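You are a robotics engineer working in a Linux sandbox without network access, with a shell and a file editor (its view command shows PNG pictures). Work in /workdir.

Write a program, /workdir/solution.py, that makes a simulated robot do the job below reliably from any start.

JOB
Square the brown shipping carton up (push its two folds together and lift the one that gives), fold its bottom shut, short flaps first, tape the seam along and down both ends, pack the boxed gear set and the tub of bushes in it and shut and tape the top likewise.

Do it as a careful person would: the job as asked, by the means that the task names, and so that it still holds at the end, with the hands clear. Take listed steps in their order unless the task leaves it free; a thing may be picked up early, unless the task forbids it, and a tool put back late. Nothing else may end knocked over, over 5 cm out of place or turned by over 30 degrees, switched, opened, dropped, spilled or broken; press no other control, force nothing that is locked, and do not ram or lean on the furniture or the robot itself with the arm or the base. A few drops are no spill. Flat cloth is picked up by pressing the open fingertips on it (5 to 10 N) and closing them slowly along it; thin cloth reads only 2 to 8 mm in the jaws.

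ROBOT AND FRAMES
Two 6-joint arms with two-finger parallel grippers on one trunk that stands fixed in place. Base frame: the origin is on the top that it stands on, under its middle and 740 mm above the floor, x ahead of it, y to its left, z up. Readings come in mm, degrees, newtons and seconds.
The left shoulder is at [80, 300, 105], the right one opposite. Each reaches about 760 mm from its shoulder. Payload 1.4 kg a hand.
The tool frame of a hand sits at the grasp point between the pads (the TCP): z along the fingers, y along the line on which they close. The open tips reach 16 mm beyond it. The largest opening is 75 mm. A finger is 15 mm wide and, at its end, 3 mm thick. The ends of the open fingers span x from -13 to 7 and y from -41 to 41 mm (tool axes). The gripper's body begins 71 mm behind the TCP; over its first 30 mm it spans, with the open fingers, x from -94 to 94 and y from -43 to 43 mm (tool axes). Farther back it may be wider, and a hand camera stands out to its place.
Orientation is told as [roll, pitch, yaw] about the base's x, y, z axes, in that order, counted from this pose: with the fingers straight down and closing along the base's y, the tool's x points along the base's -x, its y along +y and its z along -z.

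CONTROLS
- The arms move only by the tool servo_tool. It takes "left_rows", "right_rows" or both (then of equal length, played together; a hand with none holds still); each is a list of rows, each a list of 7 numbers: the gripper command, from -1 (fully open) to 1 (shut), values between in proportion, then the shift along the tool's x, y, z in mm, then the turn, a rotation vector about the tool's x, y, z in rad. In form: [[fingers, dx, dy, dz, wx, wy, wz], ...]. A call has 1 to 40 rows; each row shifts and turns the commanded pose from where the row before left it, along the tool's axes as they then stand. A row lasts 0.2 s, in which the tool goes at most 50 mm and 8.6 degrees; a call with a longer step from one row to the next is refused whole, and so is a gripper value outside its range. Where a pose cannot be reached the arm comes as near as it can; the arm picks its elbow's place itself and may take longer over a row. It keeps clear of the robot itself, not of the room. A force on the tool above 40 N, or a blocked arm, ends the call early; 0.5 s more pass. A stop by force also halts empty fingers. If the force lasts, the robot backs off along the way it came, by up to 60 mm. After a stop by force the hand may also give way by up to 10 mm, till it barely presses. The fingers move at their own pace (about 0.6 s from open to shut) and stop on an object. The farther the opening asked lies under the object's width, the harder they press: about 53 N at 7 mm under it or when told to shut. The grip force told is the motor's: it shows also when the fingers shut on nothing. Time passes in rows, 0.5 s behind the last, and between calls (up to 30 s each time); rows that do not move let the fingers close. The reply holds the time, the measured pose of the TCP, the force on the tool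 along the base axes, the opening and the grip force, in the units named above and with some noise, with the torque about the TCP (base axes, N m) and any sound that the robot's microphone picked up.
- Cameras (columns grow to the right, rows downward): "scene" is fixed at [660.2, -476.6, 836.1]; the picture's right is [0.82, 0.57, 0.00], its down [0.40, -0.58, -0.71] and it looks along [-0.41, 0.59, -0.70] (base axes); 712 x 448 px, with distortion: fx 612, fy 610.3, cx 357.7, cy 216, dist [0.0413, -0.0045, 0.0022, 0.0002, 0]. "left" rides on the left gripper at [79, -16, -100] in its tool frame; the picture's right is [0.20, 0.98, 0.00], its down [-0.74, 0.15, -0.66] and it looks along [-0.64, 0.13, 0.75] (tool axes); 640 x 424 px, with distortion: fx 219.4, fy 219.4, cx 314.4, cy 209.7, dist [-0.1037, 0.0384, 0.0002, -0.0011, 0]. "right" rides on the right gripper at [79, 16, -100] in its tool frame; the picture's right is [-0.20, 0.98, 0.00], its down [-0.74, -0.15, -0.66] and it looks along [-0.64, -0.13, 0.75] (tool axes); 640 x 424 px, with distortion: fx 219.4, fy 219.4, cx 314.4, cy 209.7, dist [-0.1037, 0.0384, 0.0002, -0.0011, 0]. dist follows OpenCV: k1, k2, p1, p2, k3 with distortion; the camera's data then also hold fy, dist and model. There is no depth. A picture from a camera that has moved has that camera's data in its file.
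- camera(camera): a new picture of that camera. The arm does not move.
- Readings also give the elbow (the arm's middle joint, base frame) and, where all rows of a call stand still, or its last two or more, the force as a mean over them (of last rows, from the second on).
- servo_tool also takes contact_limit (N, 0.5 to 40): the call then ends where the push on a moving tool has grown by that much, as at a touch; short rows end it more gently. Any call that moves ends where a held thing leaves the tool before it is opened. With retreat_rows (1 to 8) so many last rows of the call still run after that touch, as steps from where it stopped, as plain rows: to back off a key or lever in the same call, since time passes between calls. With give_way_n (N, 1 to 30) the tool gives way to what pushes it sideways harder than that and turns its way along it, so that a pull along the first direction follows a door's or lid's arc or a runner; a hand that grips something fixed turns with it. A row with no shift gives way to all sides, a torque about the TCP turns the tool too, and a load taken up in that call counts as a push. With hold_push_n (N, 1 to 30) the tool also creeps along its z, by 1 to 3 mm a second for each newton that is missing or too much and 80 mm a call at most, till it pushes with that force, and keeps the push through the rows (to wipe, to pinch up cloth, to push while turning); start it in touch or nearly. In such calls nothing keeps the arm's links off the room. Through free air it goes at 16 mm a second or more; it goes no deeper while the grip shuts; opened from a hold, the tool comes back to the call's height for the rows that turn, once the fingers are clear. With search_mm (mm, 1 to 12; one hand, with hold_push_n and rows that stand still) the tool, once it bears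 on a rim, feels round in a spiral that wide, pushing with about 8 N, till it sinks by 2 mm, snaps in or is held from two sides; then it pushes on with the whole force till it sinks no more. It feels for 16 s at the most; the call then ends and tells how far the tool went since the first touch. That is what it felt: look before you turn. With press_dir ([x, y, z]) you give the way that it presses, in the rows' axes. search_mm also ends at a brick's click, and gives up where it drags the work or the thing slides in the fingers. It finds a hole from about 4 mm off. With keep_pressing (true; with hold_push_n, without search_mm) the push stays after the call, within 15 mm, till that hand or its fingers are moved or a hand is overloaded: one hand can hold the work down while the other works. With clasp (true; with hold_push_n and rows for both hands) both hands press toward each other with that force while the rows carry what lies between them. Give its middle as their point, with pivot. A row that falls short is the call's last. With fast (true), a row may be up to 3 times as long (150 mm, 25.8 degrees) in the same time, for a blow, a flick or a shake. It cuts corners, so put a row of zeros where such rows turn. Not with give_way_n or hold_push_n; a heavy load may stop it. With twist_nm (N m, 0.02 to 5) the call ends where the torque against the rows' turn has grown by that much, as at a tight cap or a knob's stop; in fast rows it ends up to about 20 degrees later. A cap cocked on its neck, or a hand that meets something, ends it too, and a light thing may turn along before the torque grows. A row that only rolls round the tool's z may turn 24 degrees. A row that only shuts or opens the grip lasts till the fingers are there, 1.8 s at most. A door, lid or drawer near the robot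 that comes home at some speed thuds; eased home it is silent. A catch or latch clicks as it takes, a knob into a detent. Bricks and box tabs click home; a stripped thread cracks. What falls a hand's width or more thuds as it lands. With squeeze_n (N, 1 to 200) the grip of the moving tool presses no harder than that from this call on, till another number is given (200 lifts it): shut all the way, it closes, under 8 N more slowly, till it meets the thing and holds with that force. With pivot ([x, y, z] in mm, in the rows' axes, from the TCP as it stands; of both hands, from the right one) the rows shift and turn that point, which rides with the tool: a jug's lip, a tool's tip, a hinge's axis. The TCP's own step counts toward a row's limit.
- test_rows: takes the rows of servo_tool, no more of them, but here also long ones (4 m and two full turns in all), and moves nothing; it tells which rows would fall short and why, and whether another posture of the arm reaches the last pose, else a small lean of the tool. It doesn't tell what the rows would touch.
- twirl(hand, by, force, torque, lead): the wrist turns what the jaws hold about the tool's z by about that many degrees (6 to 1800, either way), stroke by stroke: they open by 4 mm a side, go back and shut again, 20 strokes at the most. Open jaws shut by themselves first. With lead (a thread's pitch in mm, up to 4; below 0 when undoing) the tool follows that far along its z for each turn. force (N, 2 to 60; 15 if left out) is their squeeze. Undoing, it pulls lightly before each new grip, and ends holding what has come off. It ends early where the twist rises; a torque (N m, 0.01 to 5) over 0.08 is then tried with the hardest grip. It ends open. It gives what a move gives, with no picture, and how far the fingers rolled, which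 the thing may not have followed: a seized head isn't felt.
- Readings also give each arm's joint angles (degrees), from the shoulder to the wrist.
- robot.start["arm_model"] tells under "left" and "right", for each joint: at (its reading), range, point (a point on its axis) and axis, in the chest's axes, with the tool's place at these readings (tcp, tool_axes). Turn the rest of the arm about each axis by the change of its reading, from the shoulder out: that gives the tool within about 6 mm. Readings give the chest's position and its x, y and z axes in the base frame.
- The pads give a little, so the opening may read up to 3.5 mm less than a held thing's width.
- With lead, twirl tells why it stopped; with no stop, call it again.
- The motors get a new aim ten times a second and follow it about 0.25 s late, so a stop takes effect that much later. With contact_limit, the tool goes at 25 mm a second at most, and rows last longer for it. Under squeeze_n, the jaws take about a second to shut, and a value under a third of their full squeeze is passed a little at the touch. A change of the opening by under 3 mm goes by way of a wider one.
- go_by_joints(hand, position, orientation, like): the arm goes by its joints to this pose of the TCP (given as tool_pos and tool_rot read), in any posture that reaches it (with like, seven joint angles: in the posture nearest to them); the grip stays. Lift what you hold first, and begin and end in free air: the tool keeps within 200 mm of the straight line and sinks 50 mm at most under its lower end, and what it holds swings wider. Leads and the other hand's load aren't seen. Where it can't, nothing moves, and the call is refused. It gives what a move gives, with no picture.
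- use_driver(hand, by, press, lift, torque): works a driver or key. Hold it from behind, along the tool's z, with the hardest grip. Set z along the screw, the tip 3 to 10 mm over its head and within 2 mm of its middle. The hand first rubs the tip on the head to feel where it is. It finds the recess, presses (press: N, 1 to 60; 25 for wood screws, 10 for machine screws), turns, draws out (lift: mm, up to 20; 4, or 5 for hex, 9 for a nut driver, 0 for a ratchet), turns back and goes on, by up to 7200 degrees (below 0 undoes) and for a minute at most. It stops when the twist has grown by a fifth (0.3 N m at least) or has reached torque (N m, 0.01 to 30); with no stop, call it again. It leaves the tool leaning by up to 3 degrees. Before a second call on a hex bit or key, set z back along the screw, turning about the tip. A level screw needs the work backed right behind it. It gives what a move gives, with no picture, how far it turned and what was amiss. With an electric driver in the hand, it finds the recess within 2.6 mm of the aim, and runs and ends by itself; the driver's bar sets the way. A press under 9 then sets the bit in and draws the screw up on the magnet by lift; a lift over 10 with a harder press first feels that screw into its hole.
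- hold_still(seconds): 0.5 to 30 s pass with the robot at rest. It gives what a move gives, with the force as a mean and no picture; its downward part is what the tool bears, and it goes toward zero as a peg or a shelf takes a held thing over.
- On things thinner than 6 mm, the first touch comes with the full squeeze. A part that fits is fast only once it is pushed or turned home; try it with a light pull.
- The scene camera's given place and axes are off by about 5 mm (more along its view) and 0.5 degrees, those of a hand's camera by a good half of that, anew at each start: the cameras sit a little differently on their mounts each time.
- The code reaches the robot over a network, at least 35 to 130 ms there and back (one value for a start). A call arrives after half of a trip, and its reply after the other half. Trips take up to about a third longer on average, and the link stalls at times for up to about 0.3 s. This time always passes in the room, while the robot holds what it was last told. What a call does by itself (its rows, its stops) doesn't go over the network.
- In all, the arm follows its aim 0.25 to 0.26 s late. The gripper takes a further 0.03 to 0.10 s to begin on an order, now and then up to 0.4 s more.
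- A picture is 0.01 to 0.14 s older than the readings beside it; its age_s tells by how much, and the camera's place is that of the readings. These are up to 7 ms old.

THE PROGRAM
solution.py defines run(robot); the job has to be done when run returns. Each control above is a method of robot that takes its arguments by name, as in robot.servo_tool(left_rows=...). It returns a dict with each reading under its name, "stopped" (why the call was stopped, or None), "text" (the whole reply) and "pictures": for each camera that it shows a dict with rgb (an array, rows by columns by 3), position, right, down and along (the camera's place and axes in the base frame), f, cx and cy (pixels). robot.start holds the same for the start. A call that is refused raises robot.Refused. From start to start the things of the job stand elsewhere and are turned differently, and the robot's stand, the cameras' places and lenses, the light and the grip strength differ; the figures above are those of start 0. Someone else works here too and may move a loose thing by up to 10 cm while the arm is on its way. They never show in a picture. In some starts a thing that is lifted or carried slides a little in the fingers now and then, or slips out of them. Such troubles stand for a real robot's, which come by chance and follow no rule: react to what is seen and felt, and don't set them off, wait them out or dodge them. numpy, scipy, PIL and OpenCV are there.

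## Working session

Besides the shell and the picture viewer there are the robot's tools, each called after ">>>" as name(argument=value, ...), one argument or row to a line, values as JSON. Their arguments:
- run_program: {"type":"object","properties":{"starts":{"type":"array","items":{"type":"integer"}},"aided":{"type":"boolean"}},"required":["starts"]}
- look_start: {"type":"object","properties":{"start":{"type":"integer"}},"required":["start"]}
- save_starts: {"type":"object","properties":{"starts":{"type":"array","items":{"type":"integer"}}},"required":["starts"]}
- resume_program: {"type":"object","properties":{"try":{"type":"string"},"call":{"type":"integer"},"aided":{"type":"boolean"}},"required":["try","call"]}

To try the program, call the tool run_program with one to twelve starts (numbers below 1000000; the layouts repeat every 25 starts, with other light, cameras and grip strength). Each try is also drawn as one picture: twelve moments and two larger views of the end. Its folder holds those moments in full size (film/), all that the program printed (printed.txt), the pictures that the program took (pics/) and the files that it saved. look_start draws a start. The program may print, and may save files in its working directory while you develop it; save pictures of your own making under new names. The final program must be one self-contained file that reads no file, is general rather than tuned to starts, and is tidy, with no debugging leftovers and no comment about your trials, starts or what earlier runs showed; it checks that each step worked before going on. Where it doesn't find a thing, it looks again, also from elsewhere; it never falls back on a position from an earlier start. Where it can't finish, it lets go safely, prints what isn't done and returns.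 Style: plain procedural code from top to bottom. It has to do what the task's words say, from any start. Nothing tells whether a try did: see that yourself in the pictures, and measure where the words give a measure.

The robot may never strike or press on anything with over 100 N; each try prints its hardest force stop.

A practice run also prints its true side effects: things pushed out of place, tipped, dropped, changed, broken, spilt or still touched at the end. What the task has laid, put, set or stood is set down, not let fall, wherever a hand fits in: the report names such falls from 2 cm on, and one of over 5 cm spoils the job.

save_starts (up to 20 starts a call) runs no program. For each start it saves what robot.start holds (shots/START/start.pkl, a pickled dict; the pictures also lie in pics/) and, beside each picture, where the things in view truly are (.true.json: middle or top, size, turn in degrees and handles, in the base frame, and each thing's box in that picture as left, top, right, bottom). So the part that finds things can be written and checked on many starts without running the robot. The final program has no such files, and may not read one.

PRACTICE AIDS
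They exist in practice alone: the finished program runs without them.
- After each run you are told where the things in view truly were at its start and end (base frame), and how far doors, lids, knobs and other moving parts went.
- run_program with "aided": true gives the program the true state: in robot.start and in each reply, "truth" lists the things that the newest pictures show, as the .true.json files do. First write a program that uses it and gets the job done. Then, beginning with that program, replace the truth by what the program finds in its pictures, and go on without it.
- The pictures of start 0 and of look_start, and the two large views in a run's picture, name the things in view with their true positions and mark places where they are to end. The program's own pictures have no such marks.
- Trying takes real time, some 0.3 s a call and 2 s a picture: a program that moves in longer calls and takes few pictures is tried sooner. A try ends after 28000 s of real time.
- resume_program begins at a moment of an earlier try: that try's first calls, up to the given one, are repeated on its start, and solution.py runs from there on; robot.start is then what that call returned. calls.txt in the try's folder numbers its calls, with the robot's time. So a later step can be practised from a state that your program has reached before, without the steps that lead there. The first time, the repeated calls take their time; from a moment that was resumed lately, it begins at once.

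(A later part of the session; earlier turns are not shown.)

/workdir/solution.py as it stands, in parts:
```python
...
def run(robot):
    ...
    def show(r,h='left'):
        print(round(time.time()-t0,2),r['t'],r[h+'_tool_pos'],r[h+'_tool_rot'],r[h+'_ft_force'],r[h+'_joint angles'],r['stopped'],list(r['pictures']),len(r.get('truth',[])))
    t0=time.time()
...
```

View /workdir/v/a.png

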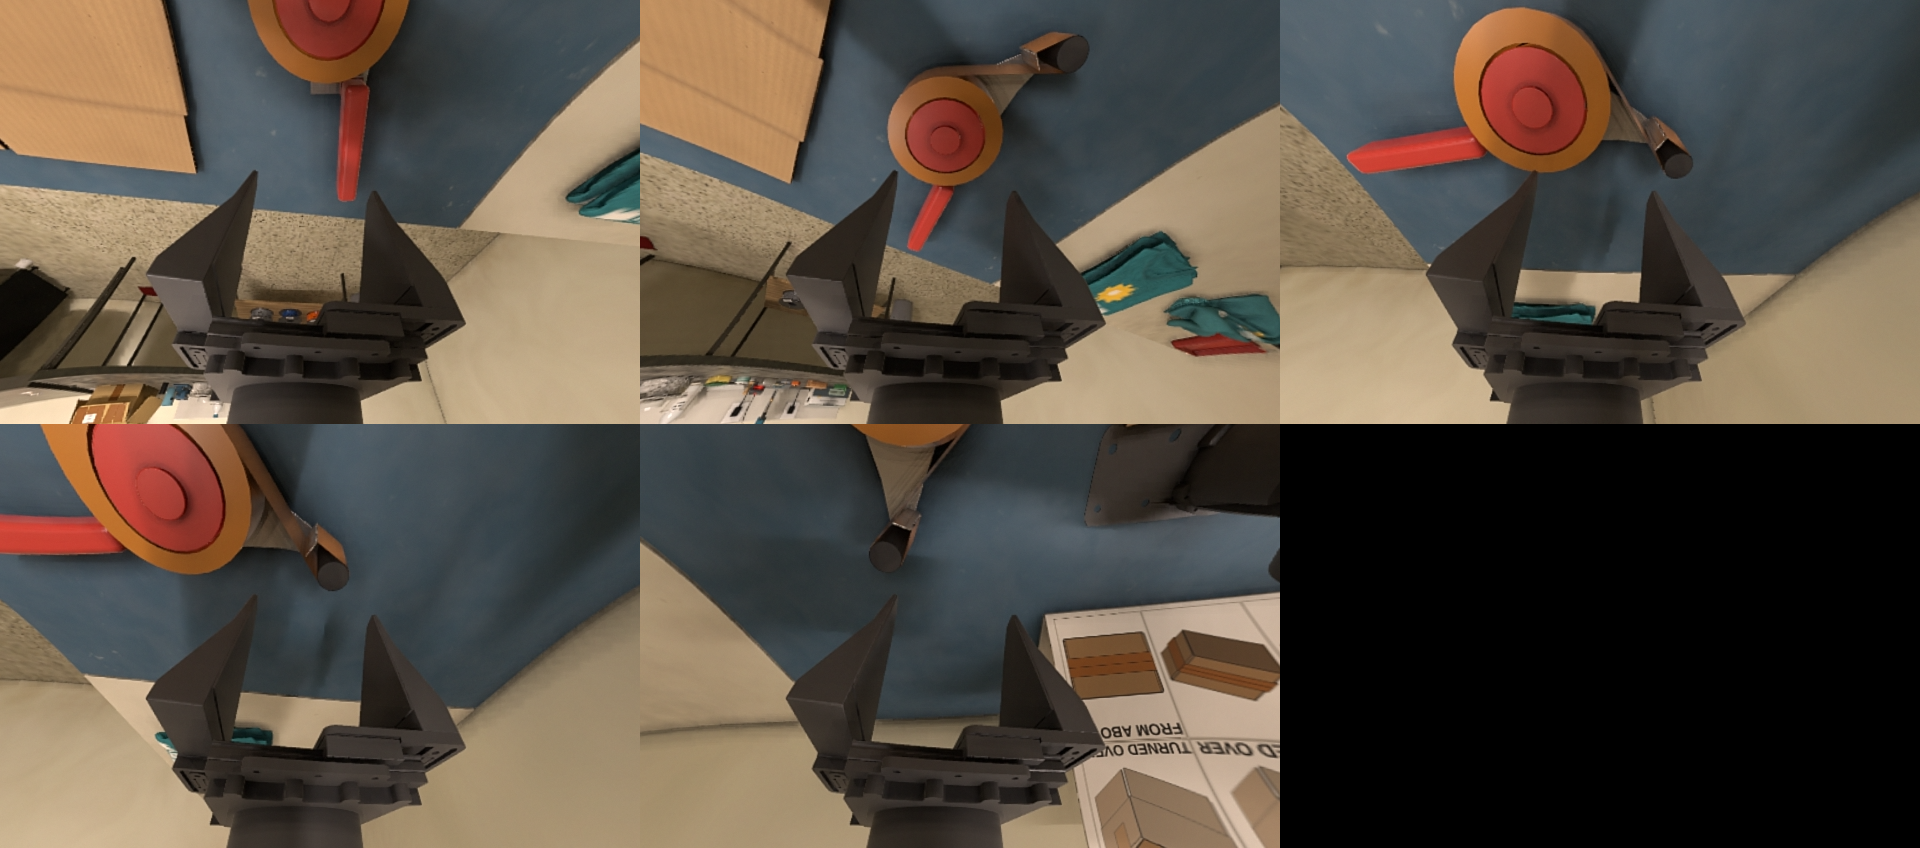

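View /workdir/runs/003_start9/film.png

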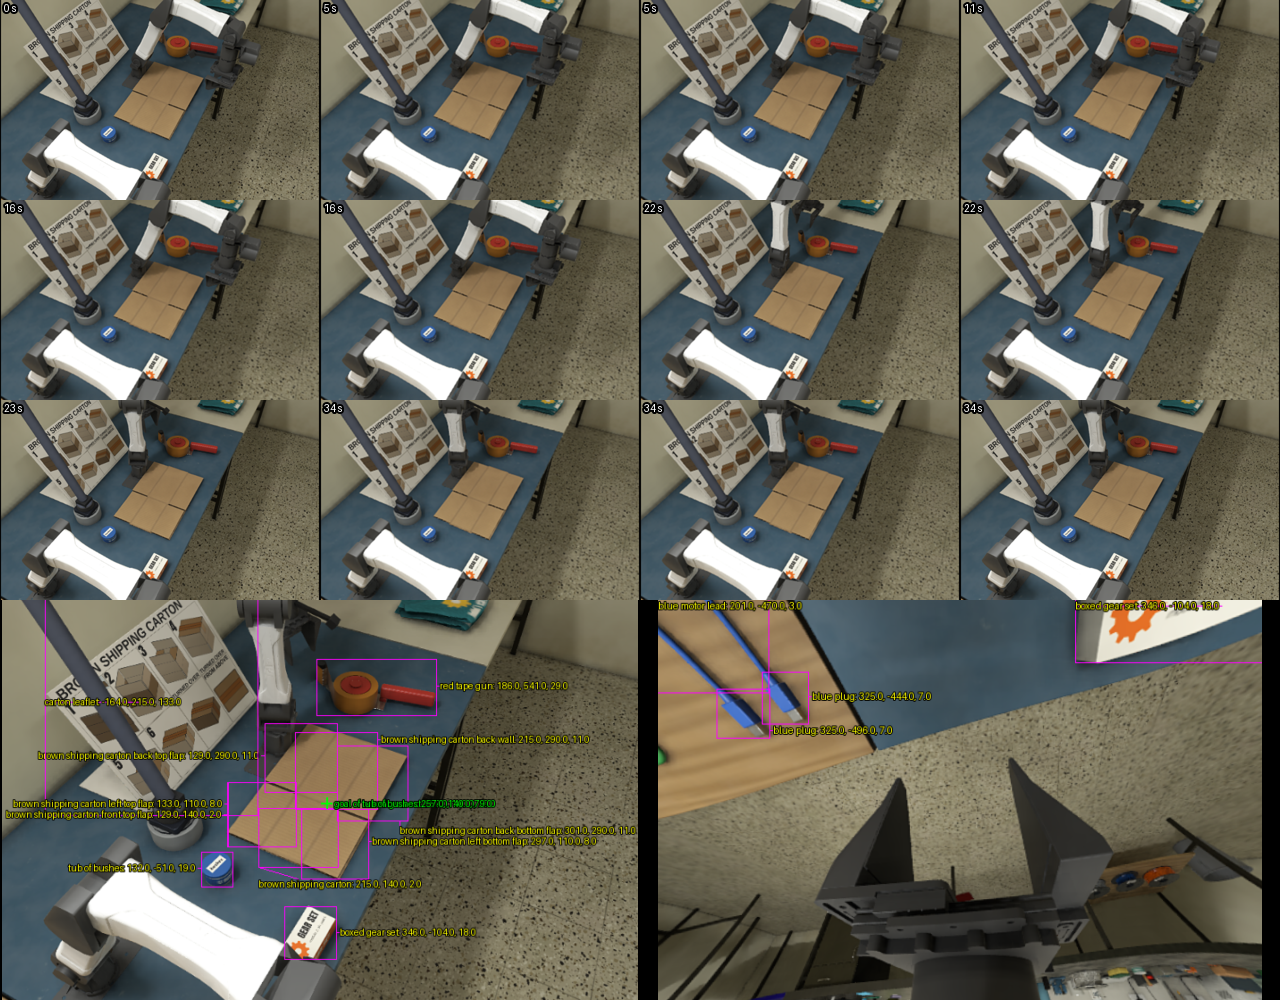

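```bash
cd /workdir; cat > tools.py <<'EOF'
import numpy as np, json, cv2, glob, pickle, os
from PIL import Image, ImageDraw
def load(path):
    d=json.load(open(path[:-4]+'.json')); d={k:(np.array(v,float) if isinstance(v,list) else v) for k,v in d.items()}
    d['rgb']=np.array(Image.open(path).convert('RGB')); return d
def proj(p,X):
    X=np.asarray(X,float)-p['position']
    z=X@p['along']; x=X@p['right']/z; y=X@p['down']/z
    k1,k2,p1,p2,k3=p['dist']; r2=x*x+y*y; s=1+k1*r2+k2*r2*r2+k3*r2**3
    u=p['f']*(x*s+2*p1*x*y+p2*(r2+2*x*x))+p['cx']; v=p['fy']*(y*s+p1*(r2+2*y*y)+2*p2*x*y)+p['cy']
    return np.stack([np.where(z>1,u,-1e4),v],-1)
def ortho(p,o,ex,ey,w,h,s):
    a,b=np.meshgrid(np.arange(w)/s,np.arange(h)/s)
    X=np.array(o)+a[...,None]*np.array(ex)+b[...,None]*np.array(ey)
    uv=proj(p,X).astype(np.float32)
    return cv2.remap(p['rgb'],uv[...,0],uv[...,1],cv2.INTER_CUBIC)
def sheet(ims,cols,out='v/a.png',scale=1,labels=None):
    ims=[Image.open(i).convert('RGB') if isinstance(i,str) else (Image.fromarray(i) if isinstance(i,np.ndarray) else i) for i in ims]
    ims=[i.resize((int(i.width*scale),int(i.height*scale)),Image.LANCZOS) for i in ims]
    w=max(i.width for i in ims); h=max(i.height for i in ims)
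    W=Image.new('RGB',(w*min(cols,len(ims)),h*((len(ims)+cols-1)//cols)))
    d=ImageDraw.Draw(W)
    for k,i in enumerate(ims):
        W.paste(i,(w*(k%cols),h*(k//cols)))
        if labels: d.text((w*(k%cols)+3,h*(k//cols)+2),str(labels[k]),fill=(255,255,0))
    W.save(out)
EOF
python3 -c "
from tools import *
ims=[]
for n,b in (('030',(230,10,470,260)),('032',(200,0,440,250)),('035',(140,0,380,250)),('037',(130,0,370,250))):
    ims.append(Image.open(f'runs/003_start9/pics/{n}_left.png').crop(b))
sheet(ims,2,scale=3)
"
```

```text
(no output)
```

View /workdir/v/a.png

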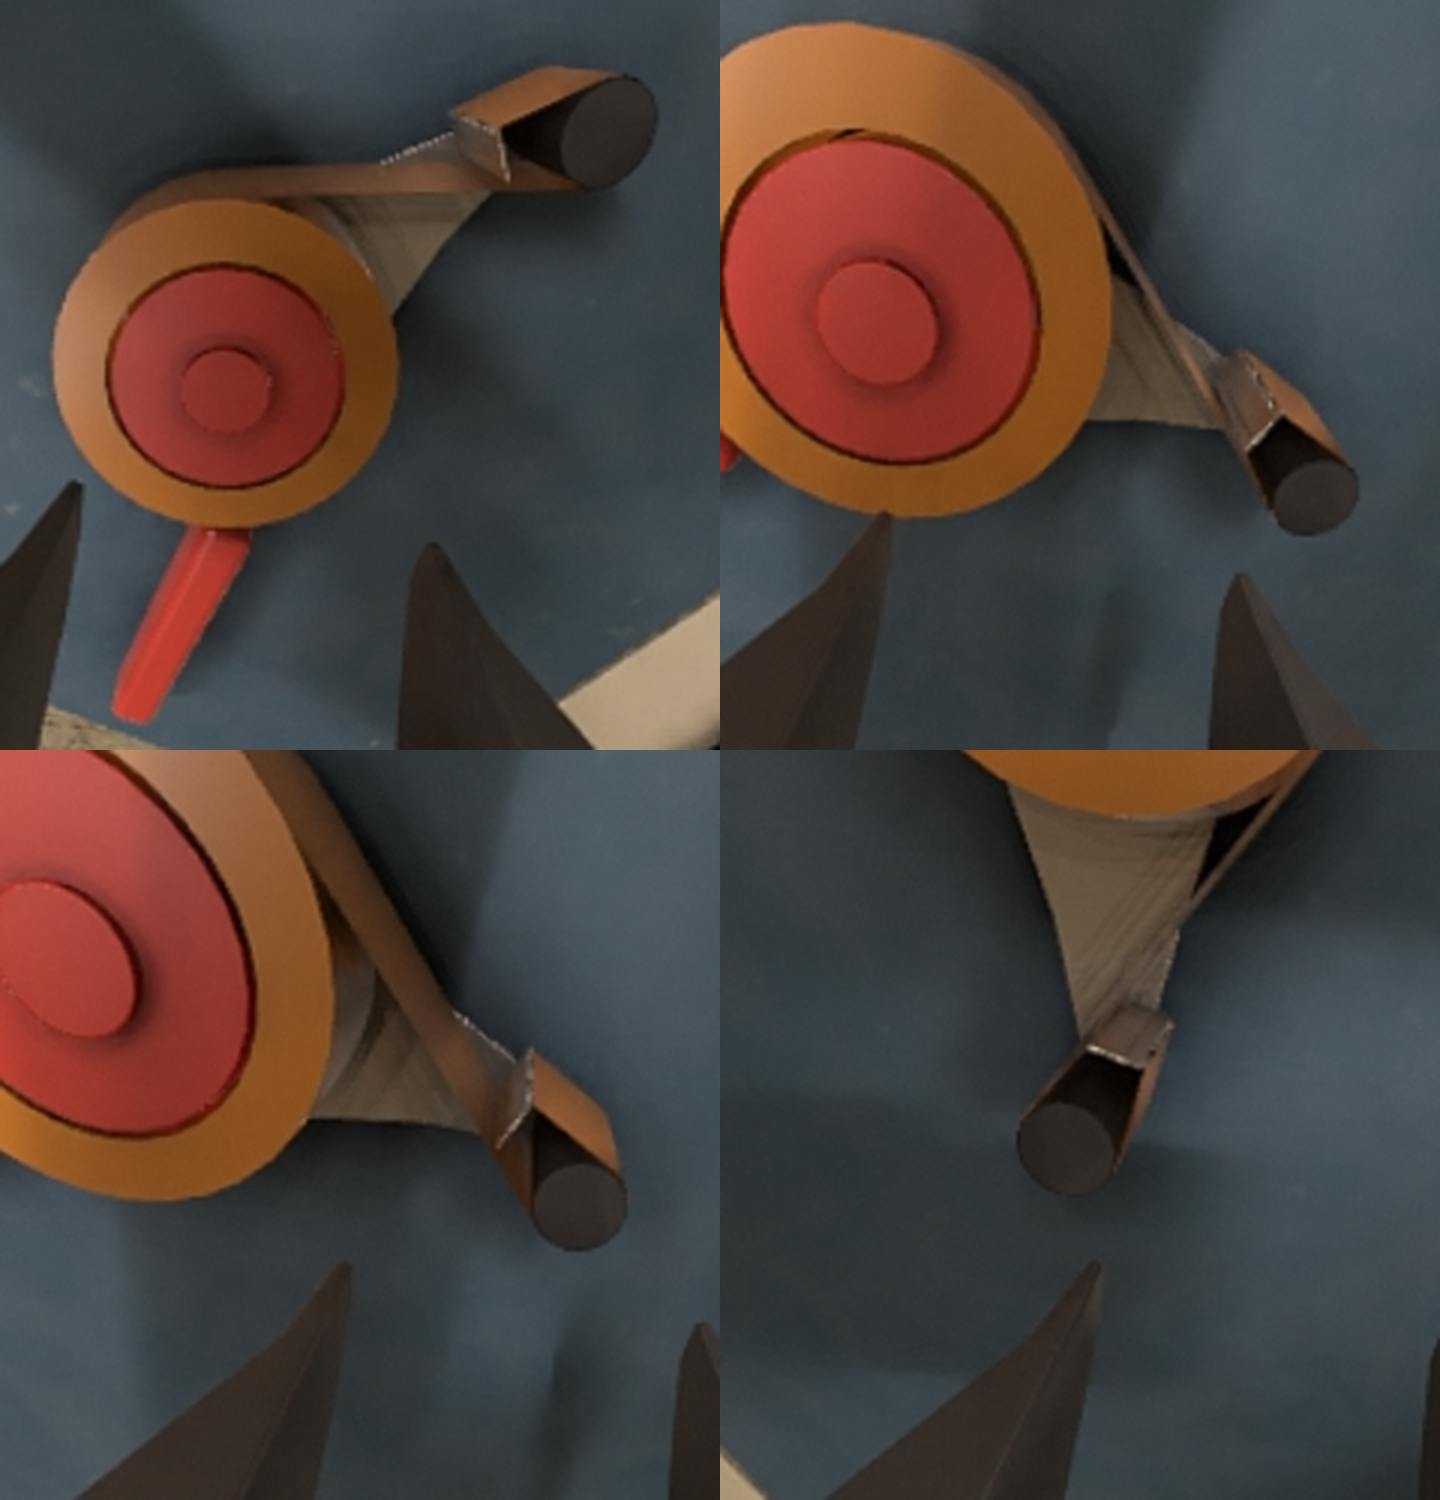

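```bash
cd /workdir; cat > t1.py <<'EOF'
from tools import *
ims=[]
def view(p,c,yaw,z):
    a=np.radians(yaw); ex=np.array([np.cos(a),np.sin(a),0]); ey=np.array([-np.sin(a),np.cos(a),0])
    o=np.array([c[0],c[1],z])-180*ex+100*ey
    im=ortho(p,o,ex,-ey,900,500,2.5).copy()
    for x in range(-180,181,20): cv2.line(im,(int((x+180)*2.5),0),(int((x+180)*2.5),500),(255,255,255) if x==0 else (90,140,90),1); cv2.putText(im,str(x),(int((x+180)*2.5),12),0,.35,(255,255,0))
    for y in range(-100,101,20): cv2.line(im,(0,int((100-y)*2.5)),(900,int((100-y)*2.5)),(255,255,255) if y==0 else (90,140,90),1); cv2.putText(im,str(y),(0,int((100-y)*2.5)),0,.35,(255,255,0))
    return im
ims.append(view(load('runs/003_start9/pics/030_left.png'),(186,541),-170,54))
ims.append(view(load('runs/003_start9/pics/032_left.png'),(186,541),-170,54))
p=pickle.load(open('shots/22/start.pkl','rb'))['pictures']['scene']
ims.append(view(p,(290,-381),-2,54)); ims.append(view(p,(290,-381),-2,44))
sheet(ims,2)
EOF
python3 t1.py
```

```text
(no output)
```

View /workdir/v/a.png

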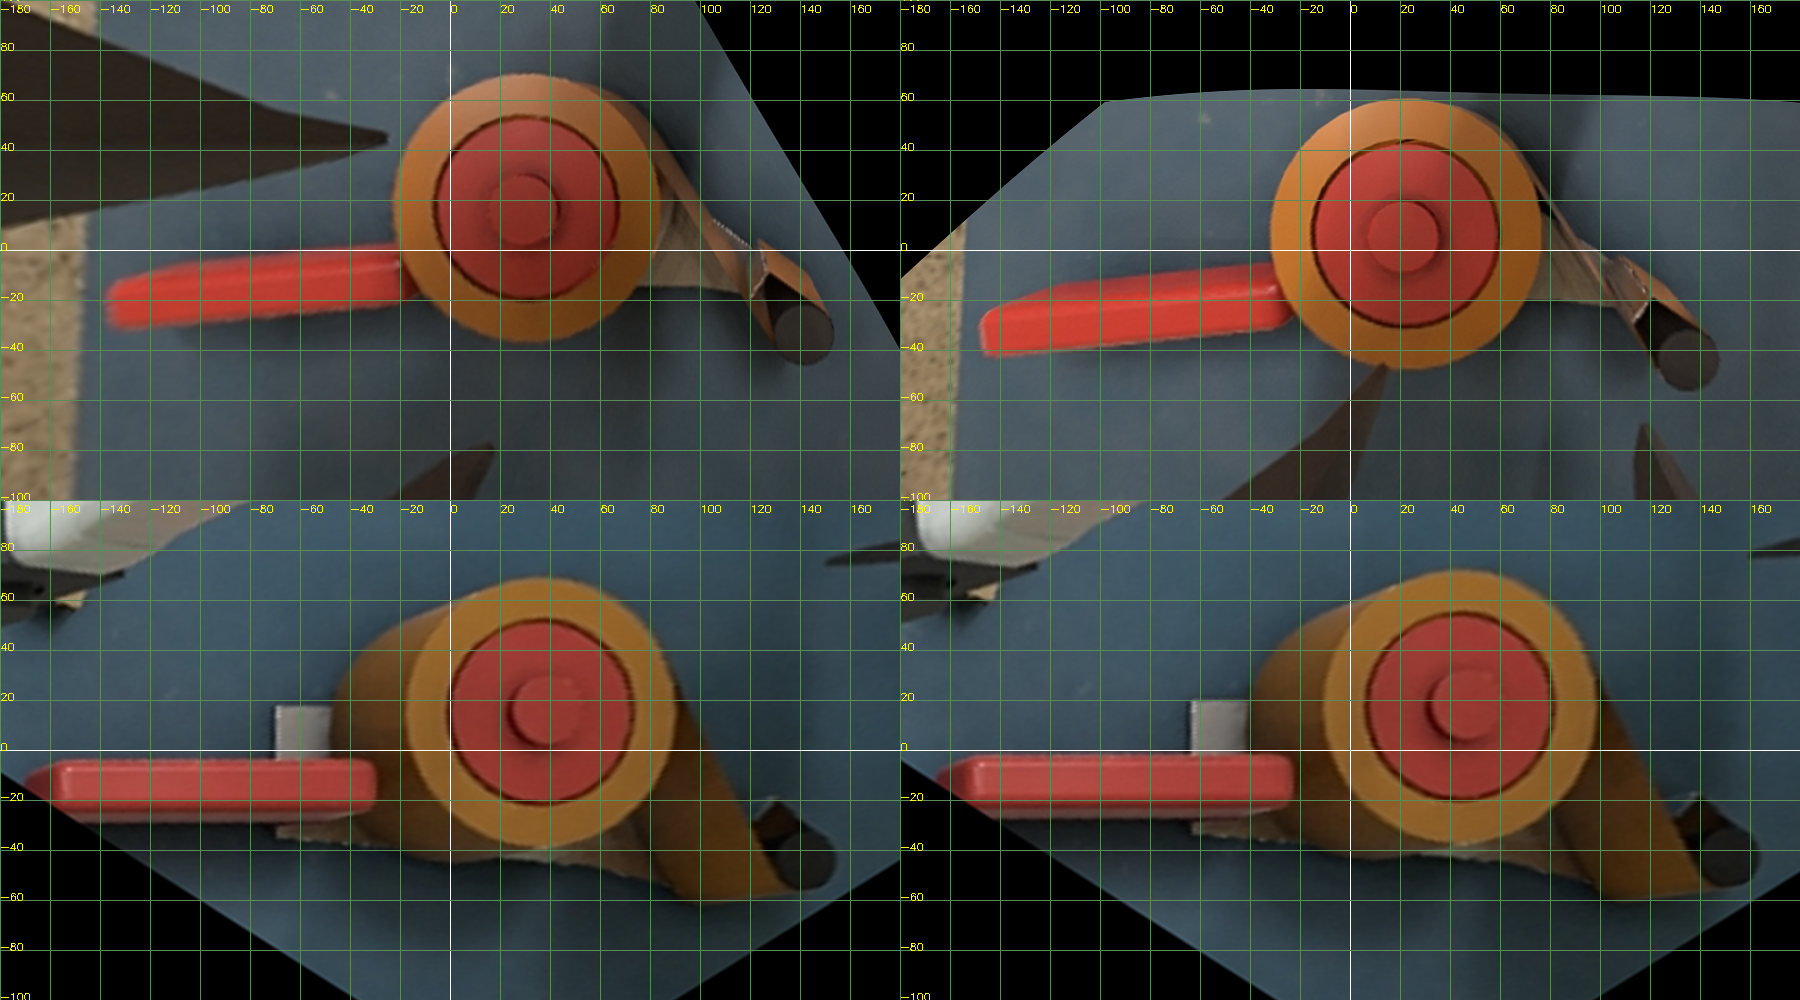

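```bash
cd /workdir; python3 -c "
import pickle,numpy as np
for i in (0,4,5,9,22):
  m=pickle.load(open(f'shots/{i}/start.pkl','rb'))['arm_model']
  for h in ('left','right'):
    a=m[h];P=np.array(a['point']);A=np.array(a['axis']);q=a['at'];R=np.array(a['tool_axes']);t=np.array(a['tcp'])
    u=P[3]-P[1];f=P[4]-P[3]
    W=P[6]+A[6]*((P[5]-P[6])@A[6])
    l=W-P[4]
    ang=lambda v:np.degrees(np.arctan2(v@np.cross(A[1],[0,0,1]),v[2]))
    print(i,h,np.linalg.norm(u).round(2),np.linalg.norm(f).round(2),np.linalg.norm(l).round(2),(R@(t-W)).round(2),'q1',round(np.degrees(np.arctan2(-A[1][0],A[1][1])),2),q[0],'o2',round(ang(u)-q[1],2),'o3',round(ang(f)-q[1]-q[3],2),'o4',round((ang(l)-q[1]-q[3]-q[4]+180)%360-180,2),'q5',round(np.degrees(np.arcsin(R[2]@A[1])),2),q[5],'q6',round(np.degrees(np.arcsin(R[1]@A[5])),2),q[6], (l@A[1]).round(2))
"
```

```text
0 left 264.0 252.24 73.98 [4.4040e+01 2.0000e-02 1.6629e+02] q1 -0.66 0.67 o2 0.0 o3 -13.75 o4 -0.01 q5 -0.66 89.34 q6 -0.95 0.95 -0.0
0 right 264.03 252.16 74.01 [ 44.03   0.   166.29] q1 0.67 0.67 o2 0.0 o3 -13.77 o4 -0.07 q5 0.84 89.16 q6 -1.06 1.06 -0.0
4 left 264.04 252.28 73.99 [4.4030e+01 1.0000e-02 1.6631e+02] q1 -0.7 0.71 o2 -0.01 o3 -13.75 o4 -0.02 q5 -0.76 89.23 q6 -0.93 0.93 0.06
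4 right 264.02 252.18 73.95 [ 44.01   0.   166.32] q1 0.73 0.73 o2 0.01 o3 -13.76 o4 -0.05 q5 0.61 89.39 q6 -1.05 1.05 -0.05
5 left 264.07 252.21 73.91 [4.4000e+01 6.0000e-02 1.6636e+02] q1 -0.62 0.62 o2 -0.0 o3 -13.75 o4 0.01 q5 -0.82 89.18 q6 -0.87 0.88 -0.01
5 right 264.07 252.22 74.0 [4.3950e+01 1.0000e-02 1.6635e+02] q1 0.58 0.58 o2 0.0 o3 -13.76 o4 0.01 q5 0.86 89.14 q6 -1.0 1.0 -0.03
9 left 263.99 252.27 74.03 [ 4.4090e+01 -5.0000e-02  1.6625e+02] q1 -0.56 0.56 o2 0.0 o3 -13.77 o4 -0.03 q5 -0.8 89.2 q6 -0.86 0.86 0.08
9 right 264.02 252.19 74.01 [ 4.4010e+01 -6.0000e-02  1.6632e+02] q1 0.45 0.45 o2 0.01 o3 -13.77 o4 -0.05 q5 0.87 89.13 q6 -0.57 0.57 -0.02
22 left 264.04 252.16 74.04 [4.3990e+01 2.0000e-02 1.6629e+02] q1 -0.7 0.7 o2 0.01 o3 -13.77 o4 0.0 q5 -0.69 89.31 q6 -1.05 1.06 0.01
22 right 264.03 252.22 73.99 [ 44.04  -0.   166.27] q1 0.68 0.68 o2 -0.01 o3 -13.75 o4 -0.01 q5 0.88 89.12 q6 -1.08 1.08 -0.02
```

```bash
cd /workdir; cat > src/a_base.py <<'EOF'
import cv2
import numpy as np
from scipy.optimize import least_squares
from scipy.spatial.transform import Rotation

HANDS = ("left", "right")
SIDE = {"left": 1.0, "right": -1.0}
OTHER = {"left": "right", "right": "left"}
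EX, EY, EZ = np.eye(3)
DOWN = np.diag([-1.0, 1.0, -1.0])

S = {}  # the robot, its last readings and all that is known of the room


class Trouble(Exception):
    """A step could not be done."""


# ---------------------------------------------------------------- frames

def unit(v):
    v = np.asarray(v, float)
    return v / np.linalg.norm(v, axis=-1, keepdims=True)


def wrap(deg):
    return (deg + 180.0) % 360.0 - 180.0


def sin(deg):
    return np.sin(np.radians(deg))


def cos(deg):
    return np.cos(np.radians(deg))


def atan2(y, x):
    return np.degrees(np.arctan2(y, x))


def rx(deg):
    c, s = cos(deg), sin(deg)
    return np.array([[1, 0, 0], [0, c, -s], [0, s, c]])


def ry(deg):
    c, s = cos(deg), sin(deg)
    return np.array([[c, 0, s], [0, 1, 0], [-s, 0, c]])


def rz(deg):
    c, s = cos(deg), sin(deg)
    return np.array([[c, -s, 0], [s, c, 0], [0, 0, 1]])


def turn(vector):
    """Rotation matrix of a rotation vector in radians."""
    return cv2.Rodrigues(np.asarray(vector, float))[0]


def turn_vector(R):
    return Rotation.from_matrix(R).as_rotvec()


def frame(p=(0, 0, 0), R=None):
    T = np.eye(4)
    T[:3, 3] = p
    if R is not None:
        T[:3, :3] = R
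    return T


def inv(T):
    return frame(-T[:3, :3].T @ T[:3, 3], T[:3, :3].T)


def at(T, points):
    """Points given in the frame T, told in its parent frame."""
    return np.asarray(points, float) @ T[:3, :3].T + T[:3, 3]


def between(A, B, t):
    R = A[:3, :3] @ turn(t * turn_vector(A[:3, :3].T @ B[:3, :3]))
    return frame(A[:3, 3] + t * (B[:3, 3] - A[:3, 3]), R)


def apart(A, B):
    """Distance (mm) and angle (degrees) between two poses."""
    c = (np.trace(A[:3, :3].T @ B[:3, :3]) - 1) / 2
    return np.linalg.norm(A[:3, 3] - B[:3, 3]), np.degrees(np.arccos(np.clip(c, -1, 1)))


def pointing(z, x):
    """Tool axes with the fingers along z and the camera's side toward x."""
    z = unit(z)
    y = unit(np.cross(z, x))
    return np.column_stack([np.cross(y, z), y, z])


# ---------------------------------------------------------------- kinematics

UPPER, FORE, FORE_BEND, WRIST = 264.0, 252.2, 13.76, 74.0
TCP = np.array([44.0, 0.0, 166.3])
Q_MIN = np.array([-148.0, -88.0, 2.0, -88.0, -88.0, -118.0])
Q_MAX = np.array([148.0, 118.0, 175.0, 88.0, 88.0, 118.0])


def foot(hand):
    return np.array([60.0, 300.0 * SIDE[hand], 105.0])


def chain(hand, q):
    """Tool pose, and a point and the axis of each joint."""
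    R1 = rz(q[0])
    shoulder = foot(hand) + 20.0 * R1[:, 0]
    elbow = shoulder + UPPER * (R1 @ ry(q[1]))[:, 2]
    fore = elbow + FORE * (R1 @ ry(q[1] + q[2] - FORE_BEND))[:, 2]
    R4 = R1 @ ry(q[1] + q[2] + q[3])
    wrist = fore + WRIST * R4[:, 2]
    R = R4 @ rx(-q[4]) @ rz(q[5])
    points = np.array([foot(hand), shoulder, elbow, fore, wrist, wrist])
    axes = np.array([EZ, R1[:, 1], R1[:, 1], R1[:, 1], -R4[:, 0], R[:, 2]])
    return frame(wrist + R @ TCP, R), points, axes


def fk(hand, q):
    return chain(hand, q)[0]


def ik(hand, T):
    """Joint angles for a tool pose, and how many degrees the tightest joint has to spare."""
    R = T[:3, :3]
    w = T[:3, 3] - R @ TCP - foot(hand)
    q1 = atan2(w[1], w[0])
    L = rz(-q1) @ R
    q5 = np.degrees(np.arcsin(np.clip(L[1, 2], -1, 1)))
    pitch = (atan2(L[0, 2], L[2, 2]) + 40.0) % 360.0 - 40.0
    M = rx(q5) @ ry(-pitch) @ L
    r = np.hypot(w[0], w[1]) - 20.0 - WRIST * sin(pitch)
    z = w[2] - WRIST * cos(pitch)
    c = (r * r + z * z - UPPER ** 2 - FORE ** 2) / (2 * UPPER * FORE)
    bend = np.degrees(np.arccos(np.clip(c, -1, 1)))
    q2 = atan2(r, z) - atan2(FORE * sin(bend), UPPER + FORE * cos(bend))
    q3 = bend + FORE_BEND
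    q = np.array([q1, q2, q3, pitch - q2 - q3, q5, atan2(M[1, 0], M[0, 0])])
    spare = min((q - Q_MIN).min(), (Q_MAX - q).min(), bend - 10.0 - 100.0 * max(c - 1, 0))
    return q, spare


def joints(hand):
    a = S["now"][hand + "_joint angles"]
    s = SIDE[hand]
    return np.array([-s * a[0], a[1], a[3], a[4], s * (a[5] - 90.0), -s * a[6]])


def read_pose(hand):
    R = Rotation.from_euler("xyz", S["now"][hand + "_tool_rot"], degrees=True).as_matrix()
    return frame(S["now"][hand + "_tool_pos"], R @ DOWN)

EOF
cat > src/x_early.py <<'EOF'
import pickle, time
LOG=[]
def begin(robot):
    S.update(robot=robot, now=robot.start, cmd={}, grip={})
    for h in HANDS:
        S['cmd'][h]=read_pose(h); S['grip'][h]=1-2*robot.start[h+'_opening']/75 if robot.start[h+'_grasp_force']<5 else 1
        S['grip'][h]=float(np.clip(S['grip'][h],-1,1))
def gj(h,T):
    o=Rotation.from_matrix(T[:3,:3]@DOWN).as_euler('xyz',degrees=True)
    S['now']=S['robot'].go_by_joints(hand=h,position=T[:3,3].tolist(),orientation=o.tolist()); S['cmd'][h]=T
def play(paths,**kw):
    n=max(len(p) for p in paths.values())
    for k in range(0,n,40):
        rows={}
        for h,p in paths.items():
            p=list(p)+[p[-1]]*(n-len(p)); rr=[]
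            for T in p[k:k+40]:
                D=inv(S['cmd'][h])@T; S['cmd'][h]=T
                rr.append([S['grip'][h],*D[:3,3].tolist(),*turn_vector(D[:3,:3]).tolist()])
            rows[h+'_rows']=rr
        S['now']=S['robot'].servo_tool(**rows,**kw)
        if S['now']['stopped']:
            print('STOP',S['now']['t'],S['now']['stopped'])
            for h in paths: S['cmd'][h]=read_pose(h)
            return False
    return True
def line(step=30,deg=7,kw={},**goals):
    n=1
    for h,T in goals.items():
        d,a=apart(S['cmd'][h],T); n=max(n,int(np.ceil(d/step)),int(np.ceil(a/deg)))
    return play({h:[between(S['cmd'][h],T,(i+1)/n) for i in range(n)] for h,T in goals.items()},**kw)
def jmove(**goals):
    qs={h:(ik(h,S['cmd'][h])[0], ik(h,T)[0] if np.ndim(T)==2 else np.array(T,float)) for h,T in goals.items()}
    n=1
    while True:
        P={h:[fk(h,a+(b-a)*(i+1)/n) for i in range(n)] for h,(a,b) in qs.items()}
        st=np.array([apart(a,b) for h,p in P.items() for a,b in zip([S['cmd'][h]]+p,p)]).max(0)
        if st[0]<45 and st[1]<8: break
        n+=1
    return play(P)
def fingers(**w):
    for h,x in w.items(): S['grip'][h]=1-2*x/75
    play({h:[S['cmd'][h]] for h in w})
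def snap(*cams):
    for c in cams:
        r=S['robot'].camera(camera=c); p=dict(r['pictures'][c])
        LOG.append(dict(cam=c,pic=p,now={k:v for k,v in S['now'].items() if k not in('pictures','text','truth')},truth=r.get('truth'),cmd=dict(S['cmd'])))
        S['truth']=r.get('truth')
    return p
def dump(): pickle.dump(LOG,open('log.pkl','wb'))
def show(h,tag=''):
    n=S['now']; q=joints(h); qc=ik(h,S['cmd'][h])[0]
    print(tag,n['t'],h[0],'cmd',S['cmd'][h][:3,3].round(0),'d',(read_pose(h)-S['cmd'][h])[:3,3].round(1),'dq',(q-qc).round(1),'F',n[h+'_ft_force'],n[h+'_wrist_torque'],n[h+'_opening'])
np.set_printoptions(suppress=True,linewidth=200)
EOF
cat > e.py <<'EOF'
def run(robot):
    begin(robot)
    for h in HANDS: gj(h,frame([330,SIDE[h]*300,140],DOWN))
    rng=np.random.default_rng(1)
    for k in range(24):
        g={}
        for h in HANDS:
            while True:
                q=rng.uniform([-75,-30,50,20,-60,-110],[75,50,130,86,60,110]); T=fk(h,q)
                c=at(T,[79,0,-100]); d=T[:3,:3]@[-.64,.13*SIDE[h],.75]
                if d[2]>-.5 or T[2,3]<150 or T[1,3]*SIDE[h]<110 or c[1]*SIDE[h]<70 or np.hypot(*(c-foot(h))[:2])<170 or np.hypot(*(T[:3,3]-foot(h))[:2])<200 or T[0,3]<150: continue
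                hit=c-d*c[2]/d[2]
                if np.hypot(hit[0]-260,hit[1]-150)<150: break
            g[h]=q
        jmove(**g); fingers(left=75,right=75); snap('left','right')
        if k<4: show('left'); print(apart(fk('left',joints('left')),read_pose('left')))
    # look at each other's gripper
    jmove(left=frame([330,150,140],DOWN),right=frame([350,-60,170],pointing([0,1,0.2],[0,0,1])))
    snap('right')
    line(left=frame([330,150,140],rz(-90)@DOWN)); snap('right'); fingers(left=0); snap('right','left')
    jmove(right=frame([250,-200,60],DOWN)); fingers(right=0)
    for z in (30,20,15,10,5,0,-5,-10,-10,0,10,20,30):
        line(right=frame([250,-200,z],DOWN),step=5); show('right')
    dump()
EOF
cat src/a_base.py src/x_early.py e.py > solution.py
```

```text
(no output)
```

>>> run_program(
  starts=[9],
)

```text
start 9: the program ran to its end; ended at 157 s after 120 calls; force stops 0; side effects: none; picture: runs/004_start9/film.png
truly, at the start (base frame, mm): brown shipping carton middle [215.0, 140.0, 2.0], turned 90.0 degrees; boxed gear set middle [346.0, -104.0, 18.0], turned 88.0 degrees; brown shipping carton inside top [257.0, 140.0, 79.0], turned 90.0 degrees; tub of bushes middle [132.0, -51.0, 19.0], turned 80.0 degrees; brown shipping carton back bottom flap middle [301.0, 290.0, 11.0], turned to 0.0 degrees (shut 90.0, open 0.0); blue plug middle [325.0, -444.0, 7.0], turned -90.0 degrees; brown shipping carton back wall middle [215.0, 290.0, 11.0], turned to 178.0 degrees (shut 90.0, open 0.0); brown shipping carton front bottom flap middle [301.0, 140.0, 2.0], turned to 0.0 degrees (shut 90.0, open 0.0); brown shipping carton left bottom flap middle [297.0, 110.0, 8.0], turned to 0.0 degrees (shut 90.0, open 0.0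); blue plug middle [325.0, -496.0, 7.0], turned -90.0 degrees; brown shipping carton left wall middle [215.0, 110.0, 8.0], turned to 2.0 degrees (shut 90.0, open 0.0); brown shipping carton back top flap middle [129.0, 290.0, 11.0], turned to 0.0 degrees (shut 90.0, open 0.0); blue motor lead middle [201.0, -470.0, 3.0]; brown shipping carton front top flap middle [129.0, 140.0, 2.0], turned to 0.0 degrees (shut 90.0, open 0.0); brown shipping carton left top flap middle [133.0, 110.0, 8.0], turned to 0.0 degrees (shut 90.0, open 0.0); red tape gun middle [186.0, 541.0, 29.0], turned -170.0 degrees
truly, at the end (base frame, mm): brown shipping carton middle [215.0, 140.0, 2.0], turned 90.0 degrees; boxed gear set middle [317.0, -105.0, 18.0], turned 73.0 degrees; brown shipping carton inside top [257.0, 140.0, 79.0], turned 90.0 degrees; tub of bushes middle [132.0, -51.0, 19.0], turned 80.0 degrees; brown shipping carton left bottom flap middle [297.0, 110.0, 8.0], turned to 0.0 degrees (shut 90.0, open 0.0); brown shipping carton front bottom flap middle [301.0, 140.0, 2.0], turned to 0.0 degrees (shut 90.0, open 0.0); brown shipping carton left wall middle [215.0, 110.0, 8.0], turned to 2.0 degrees (shut 90.0, open 0.0); brown shipping carton back bottom flap middle [301.0, 290.0, 11.0], turned to 0.0 degrees (shut 90.0, open 0.0); brown shipping carton back wall middle [215.0, 290.0, 11.0], turned to 178.0 degrees (shut 90.0, open 0.0); brown shipping carton left top flap middle [133.0, 110.0, 8.0], turned to 0.0 degrees (shut 90.0, open 0.0); brown shipping carton front top flap middle [129.0, 140.0, 2.0], turned to 0.0 degrees (shut 90.0, open 0.0); brown shipping carton back top flap middle [129.0, 290.0, 11.0], turned to 0.0 degrees (shut 90.0, open 0.0); red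 tape gun middle [186.0, 541.0, 29.0], turned -170.0 degrees; blue plug middle [325.0, -444.0, 7.0], turned -90.0 degrees
truly, parts that move: brown shipping carton back bottom flap turns from 90 (shut) to 0 (open) degrees: 0 at the start, 0 to 0 on the way, 0 at the end; brown shipping carton back wall turns from 90 (shut) to 0 (open) degrees: 178 at the start, 178 to 178 on the way, 178 at the end; brown shipping carton front bottom flap turns from 90 (shut) to 0 (open) degrees: 0 at the start, 0 to 0 on the way, 0 at the end; brown shipping carton left bottom flap turns from 90 (shut) to 0 (open) degrees: 0 at the start, 0 to 0 on the way, 0 at the end; brown shipping carton left wall turns from 90 (shut) to 0 (open) degrees: 2 at the start, 2 to 2 on the way, 2 at the end; brown shipping carton back top flap turns from 90 (shut) to 0 (open) degrees: 0 at the start, 0 to 0 on the way, 0 at the end; brown shipping carton front top flap turns from 90 (shut) to 0 (open) degrees: 0 at the start, 0 to 0 on the way, 0 at the end; brown shipping carton left top flap turns from 90 (shut) to 0 (open) degrees: 0 at the start, 0 to 0 on the way, 0 at the end
.9, 2.2] [0.1, -0.01, -0.06] 74.9
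(np.float64(0.2002950665240126), np.float64(0.05749686814406616))
 10.0 l cmd [281. 179. 249.] d [-2.3 -2.7  3.6] dq [-0.2  0.1 -0.4  0.5 -1.   0.6] F [1.1, 0.5, 3.0] [-0.04, 0.03, -0.06] 74.9
(np.float64(0.2417184202612237), np.float64(0.053439260212053544))
 13.2 l cmd [258. 139. 236.] d [-1.   3.3 -5.2] dq [ 0.4 -1.   1.4 -0.9  1.2 -0.9] F [-3.3, -0.1, -3.7] [0.08, 0.02, 0.06] 74.9
(np.float64(0.1354077351731885), np.float64(0.0767970274647099))
 16.6 l cmd [379. 204. 160.] d [-1.8 -4.2  9.6] dq [-0.4 -0.8 -0.7  0.7 -1.   0.8] F [-0.2, -0.4, 2.7] [-0.08, 0.01, -0.07] 74.9
(np.float64(0.41539485037369356), np.float64(0.040686622333483136))
 146.8 r cmd [ 250. -200.   30.] d [ 68.3 183.   17. ] dq [  8.1  48.4 -59.7  27.5  40.3 -22.5] F [4.1, 1.2, 0.5] [-0.11, -0.03, 0.07] 0.0
 147.7 r cmd [ 250. -200.   20.] d [ 62.3 187.7  17.2] dq [  9.1  47.4 -58.9  27.3  40.6 -21.3] F [4.3, 1.5, -0.7] [-0.07, 0.0, 0.03] 0.0
 148.5 r cmd [ 250. -200.   15.] d [ 59.8 189.4  17.3] dq [  9.4  46.9 -58.4  27.2  40.7 -20.8] F [5.0, 0.9, -0.7] [-0.11, -0.04, 0.06] 0.0
 149.3 r cmd [ 250. -200.   10.] d [ 57.1 192.4  18.3] dq [  9.9  46.3 -58.2  27.1  40.8 -20.2] F [5.6, 2.7, 0.2] [-0.09, -0.05, 0.05] 0.0
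 150.1 r cmd [ 250. -200.    5.] d [ 54.7 195.1  19.7] dq [ 10.4  45.8 -58.   27.1  40.9 -19.6] F [5.9, 1.3, 0.1] [-0.09, -0.03, 0.05] 0.0
 150.8 r cmd [ 250. -200.    0.] d [ 51.9 196.   19.8] dq [ 10.7  45.2 -57.4  27.1  41.  -19.1] F [5.9, 2.6, 0.8] [-0.11, -0.03, 0.06] 0.0
 151.6 r cmd [ 250. -200.   -5.] d [ 49.2 199.2  21.2] dq [ 11.3  44.5 -57.3  27.1  41.1 -18.5] F [5.5, 1.2, 0.0] [-0.12, -0.03, 0.09] 0.0
 152.4 r cmd [ 250. -200.  -10.] d [ 46.6 201.7  22.5] dq [ 11.7  43.9 -57.1  27.   41.2 -17.8] F [4.9, 2.1, 1.0] [-0.11, 0.0, 0.09] 0.0
 153.2 r cmd [ 250. -200.  -10.] d [ 47.  202.2  22.3] dq [ 11.7  43.9 -57.   26.8  41.2 -17.7] F [5.4, 1.8, -0.2] [-0.11, -0.07, 0.05] 0.0
 154.2 r cmd [ 250. -200.    0.] d [ 47.  199.4  13.1] dq [ 11.4  45.2 -55.7  25.   41.2 -17.8] F [-2.3, -0.6, -1.8] [-0.06, -0.11, 0.0] 0.0
 155.2 r cmd [ 250. -200.   10.] d [ 52.2 196.9  12. ] dq [ 10.6  46.3 -56.4  24.9  41.2 -18.6] F [-2.1, -0.9, -1.9] [-0.04, -0.09, 0.0] 0.0
 156.1 r cmd [ 250. -200.   20.] d [ 58.2 192.1  11. ] dq [  9.7  47.3 -57.   25.   41.2 -19.8] F [-2.2, -0.5, -1.5] [-0.02, -0.09, -0.03] 0.0
 157.1 r cmd [ 250. -200.   30.] d [ 62.4 188.    9.2] dq [  8.9  48.3 -57.3  25.   41.1 -20.9] F [-3.5, -2.1, -1.9] [0.0, -0.06, -0.04] 0.0
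```

```bash
cd /workdir; ls runs/004_start9; cat > t1.py <<'EOF'
from tools import *
exec(open('src/a_base.py').read())
np.set_printoptions(suppress=True,linewidth=200,precision=1)
L=pickle.load(open('runs/004_start9/log.pkl','rb'))
for i,e in enumerate(L):
    S['now']=e['now']; h=e['cam']
    d=apart(read_pose(h),e['cmd'][h])
    if d[0]>13: print(i,h,np.round(d),e['cmd'][h][:3,3],ik(h,e['cmd'][h])[0],joints(h),{k:v for k,v in e['now'].items() if k not in L[0]['now']})
sheet([e['pic']['rgb'] for e in L[:12]+L[-4:]],4,scale=.7)
EOF
python3 t1.py
```

```text
calls.txt
film
film.png
log.pkl
pics
printed.txt
solution.py
48 right [160.  68.] [350. -60. 170.] [  16.4   42.4  141.3 -129.    70.1 -146.4] [  31.    23.3  124.5  -53.4   42.4 -117.2] {'right hand out of reach, approached as far as the arm can': 'row 17 (row 17: joint 6 at its end (1 is at the shoulder); short by 11.0 mm and 8.0 degrees)'}
49 right [160.  67.] [350. -60. 170.] [  16.4   42.4  141.3 -129.    70.1 -146.4] [  31.    23.3  124.6  -53.9   42.6 -117.3] {}
50 right [160.  67.] [350. -60. 170.] [  16.4   42.4  141.3 -129.    70.1 -146.4] [  31.    23.3  124.6  -53.9   42.6 -117.3] {}
51 left [16. 37.] [330. 150. 140.] [-35.7  13.3  86.2  80.4  -0.   54.3] [-20.9  14.3  83.9  82.  -19.2  37.1] {}
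```

View /workdir/v/a.png

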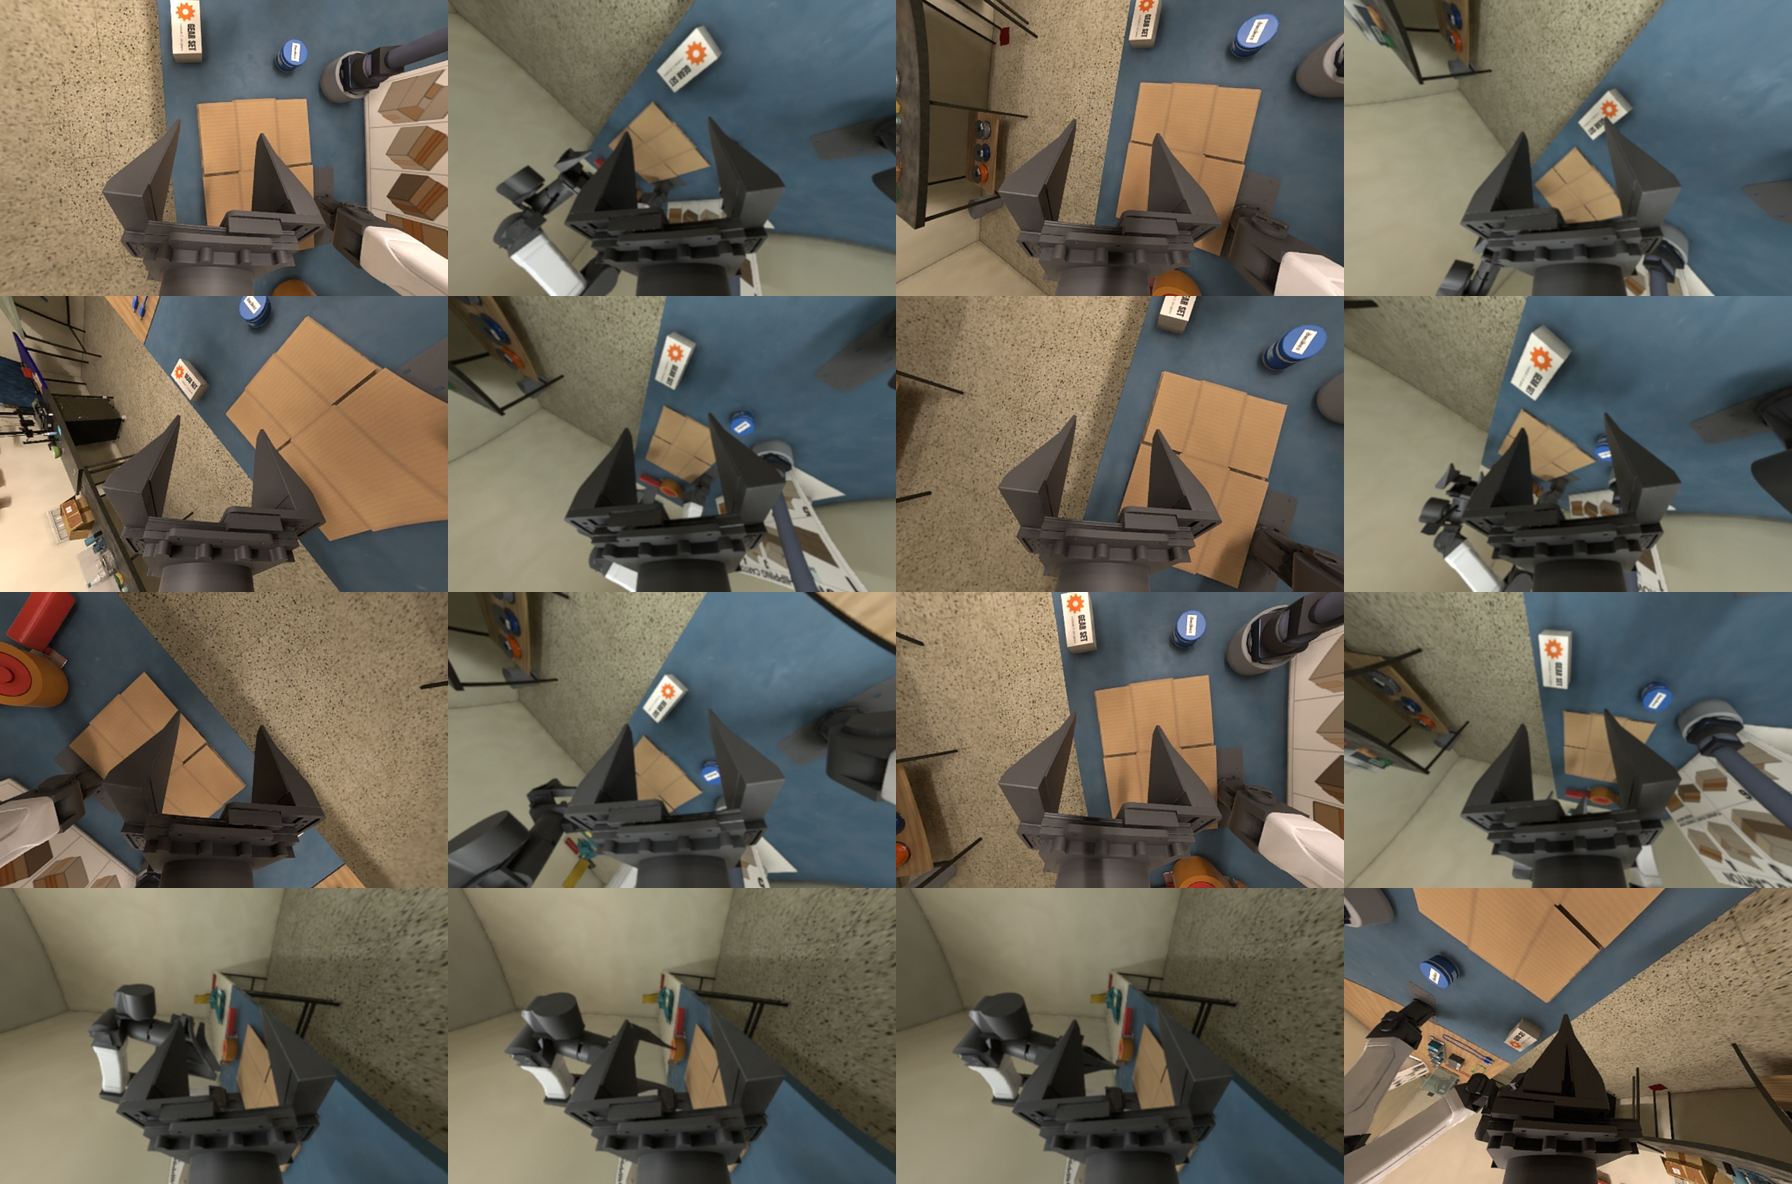

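```bash
cd /workdir; cat > t1.py <<'EOF'
from tools import *
L=pickle.load(open('runs/004_start9/log.pkl','rb'))
ims=[]
def view(p):
    s=2.4
    im=ortho(p,[70,10,10],[0,1,0],[1,0,0],int(410*s),int(290*s),s).copy()
    for y in (35,185,395): cv2.line(im,(int((y-10)*s),0),(int((y-10)*s),900),(0,255,0),1)
    for x in (92,167,263,338): cv2.line(im,(0,int((x-70)*s)),(1200,int((x-70)*s)),(0,255,0),1)
    return im
for i in (4,6,8): ims.append(view(L[i]['pic']))
ims.append(view(load('runs/004_start9/pics/000_scene.png')))
sheet(ims,2,scale=.9)
EOF
python3 t1.py
```

```text
(no output)
```

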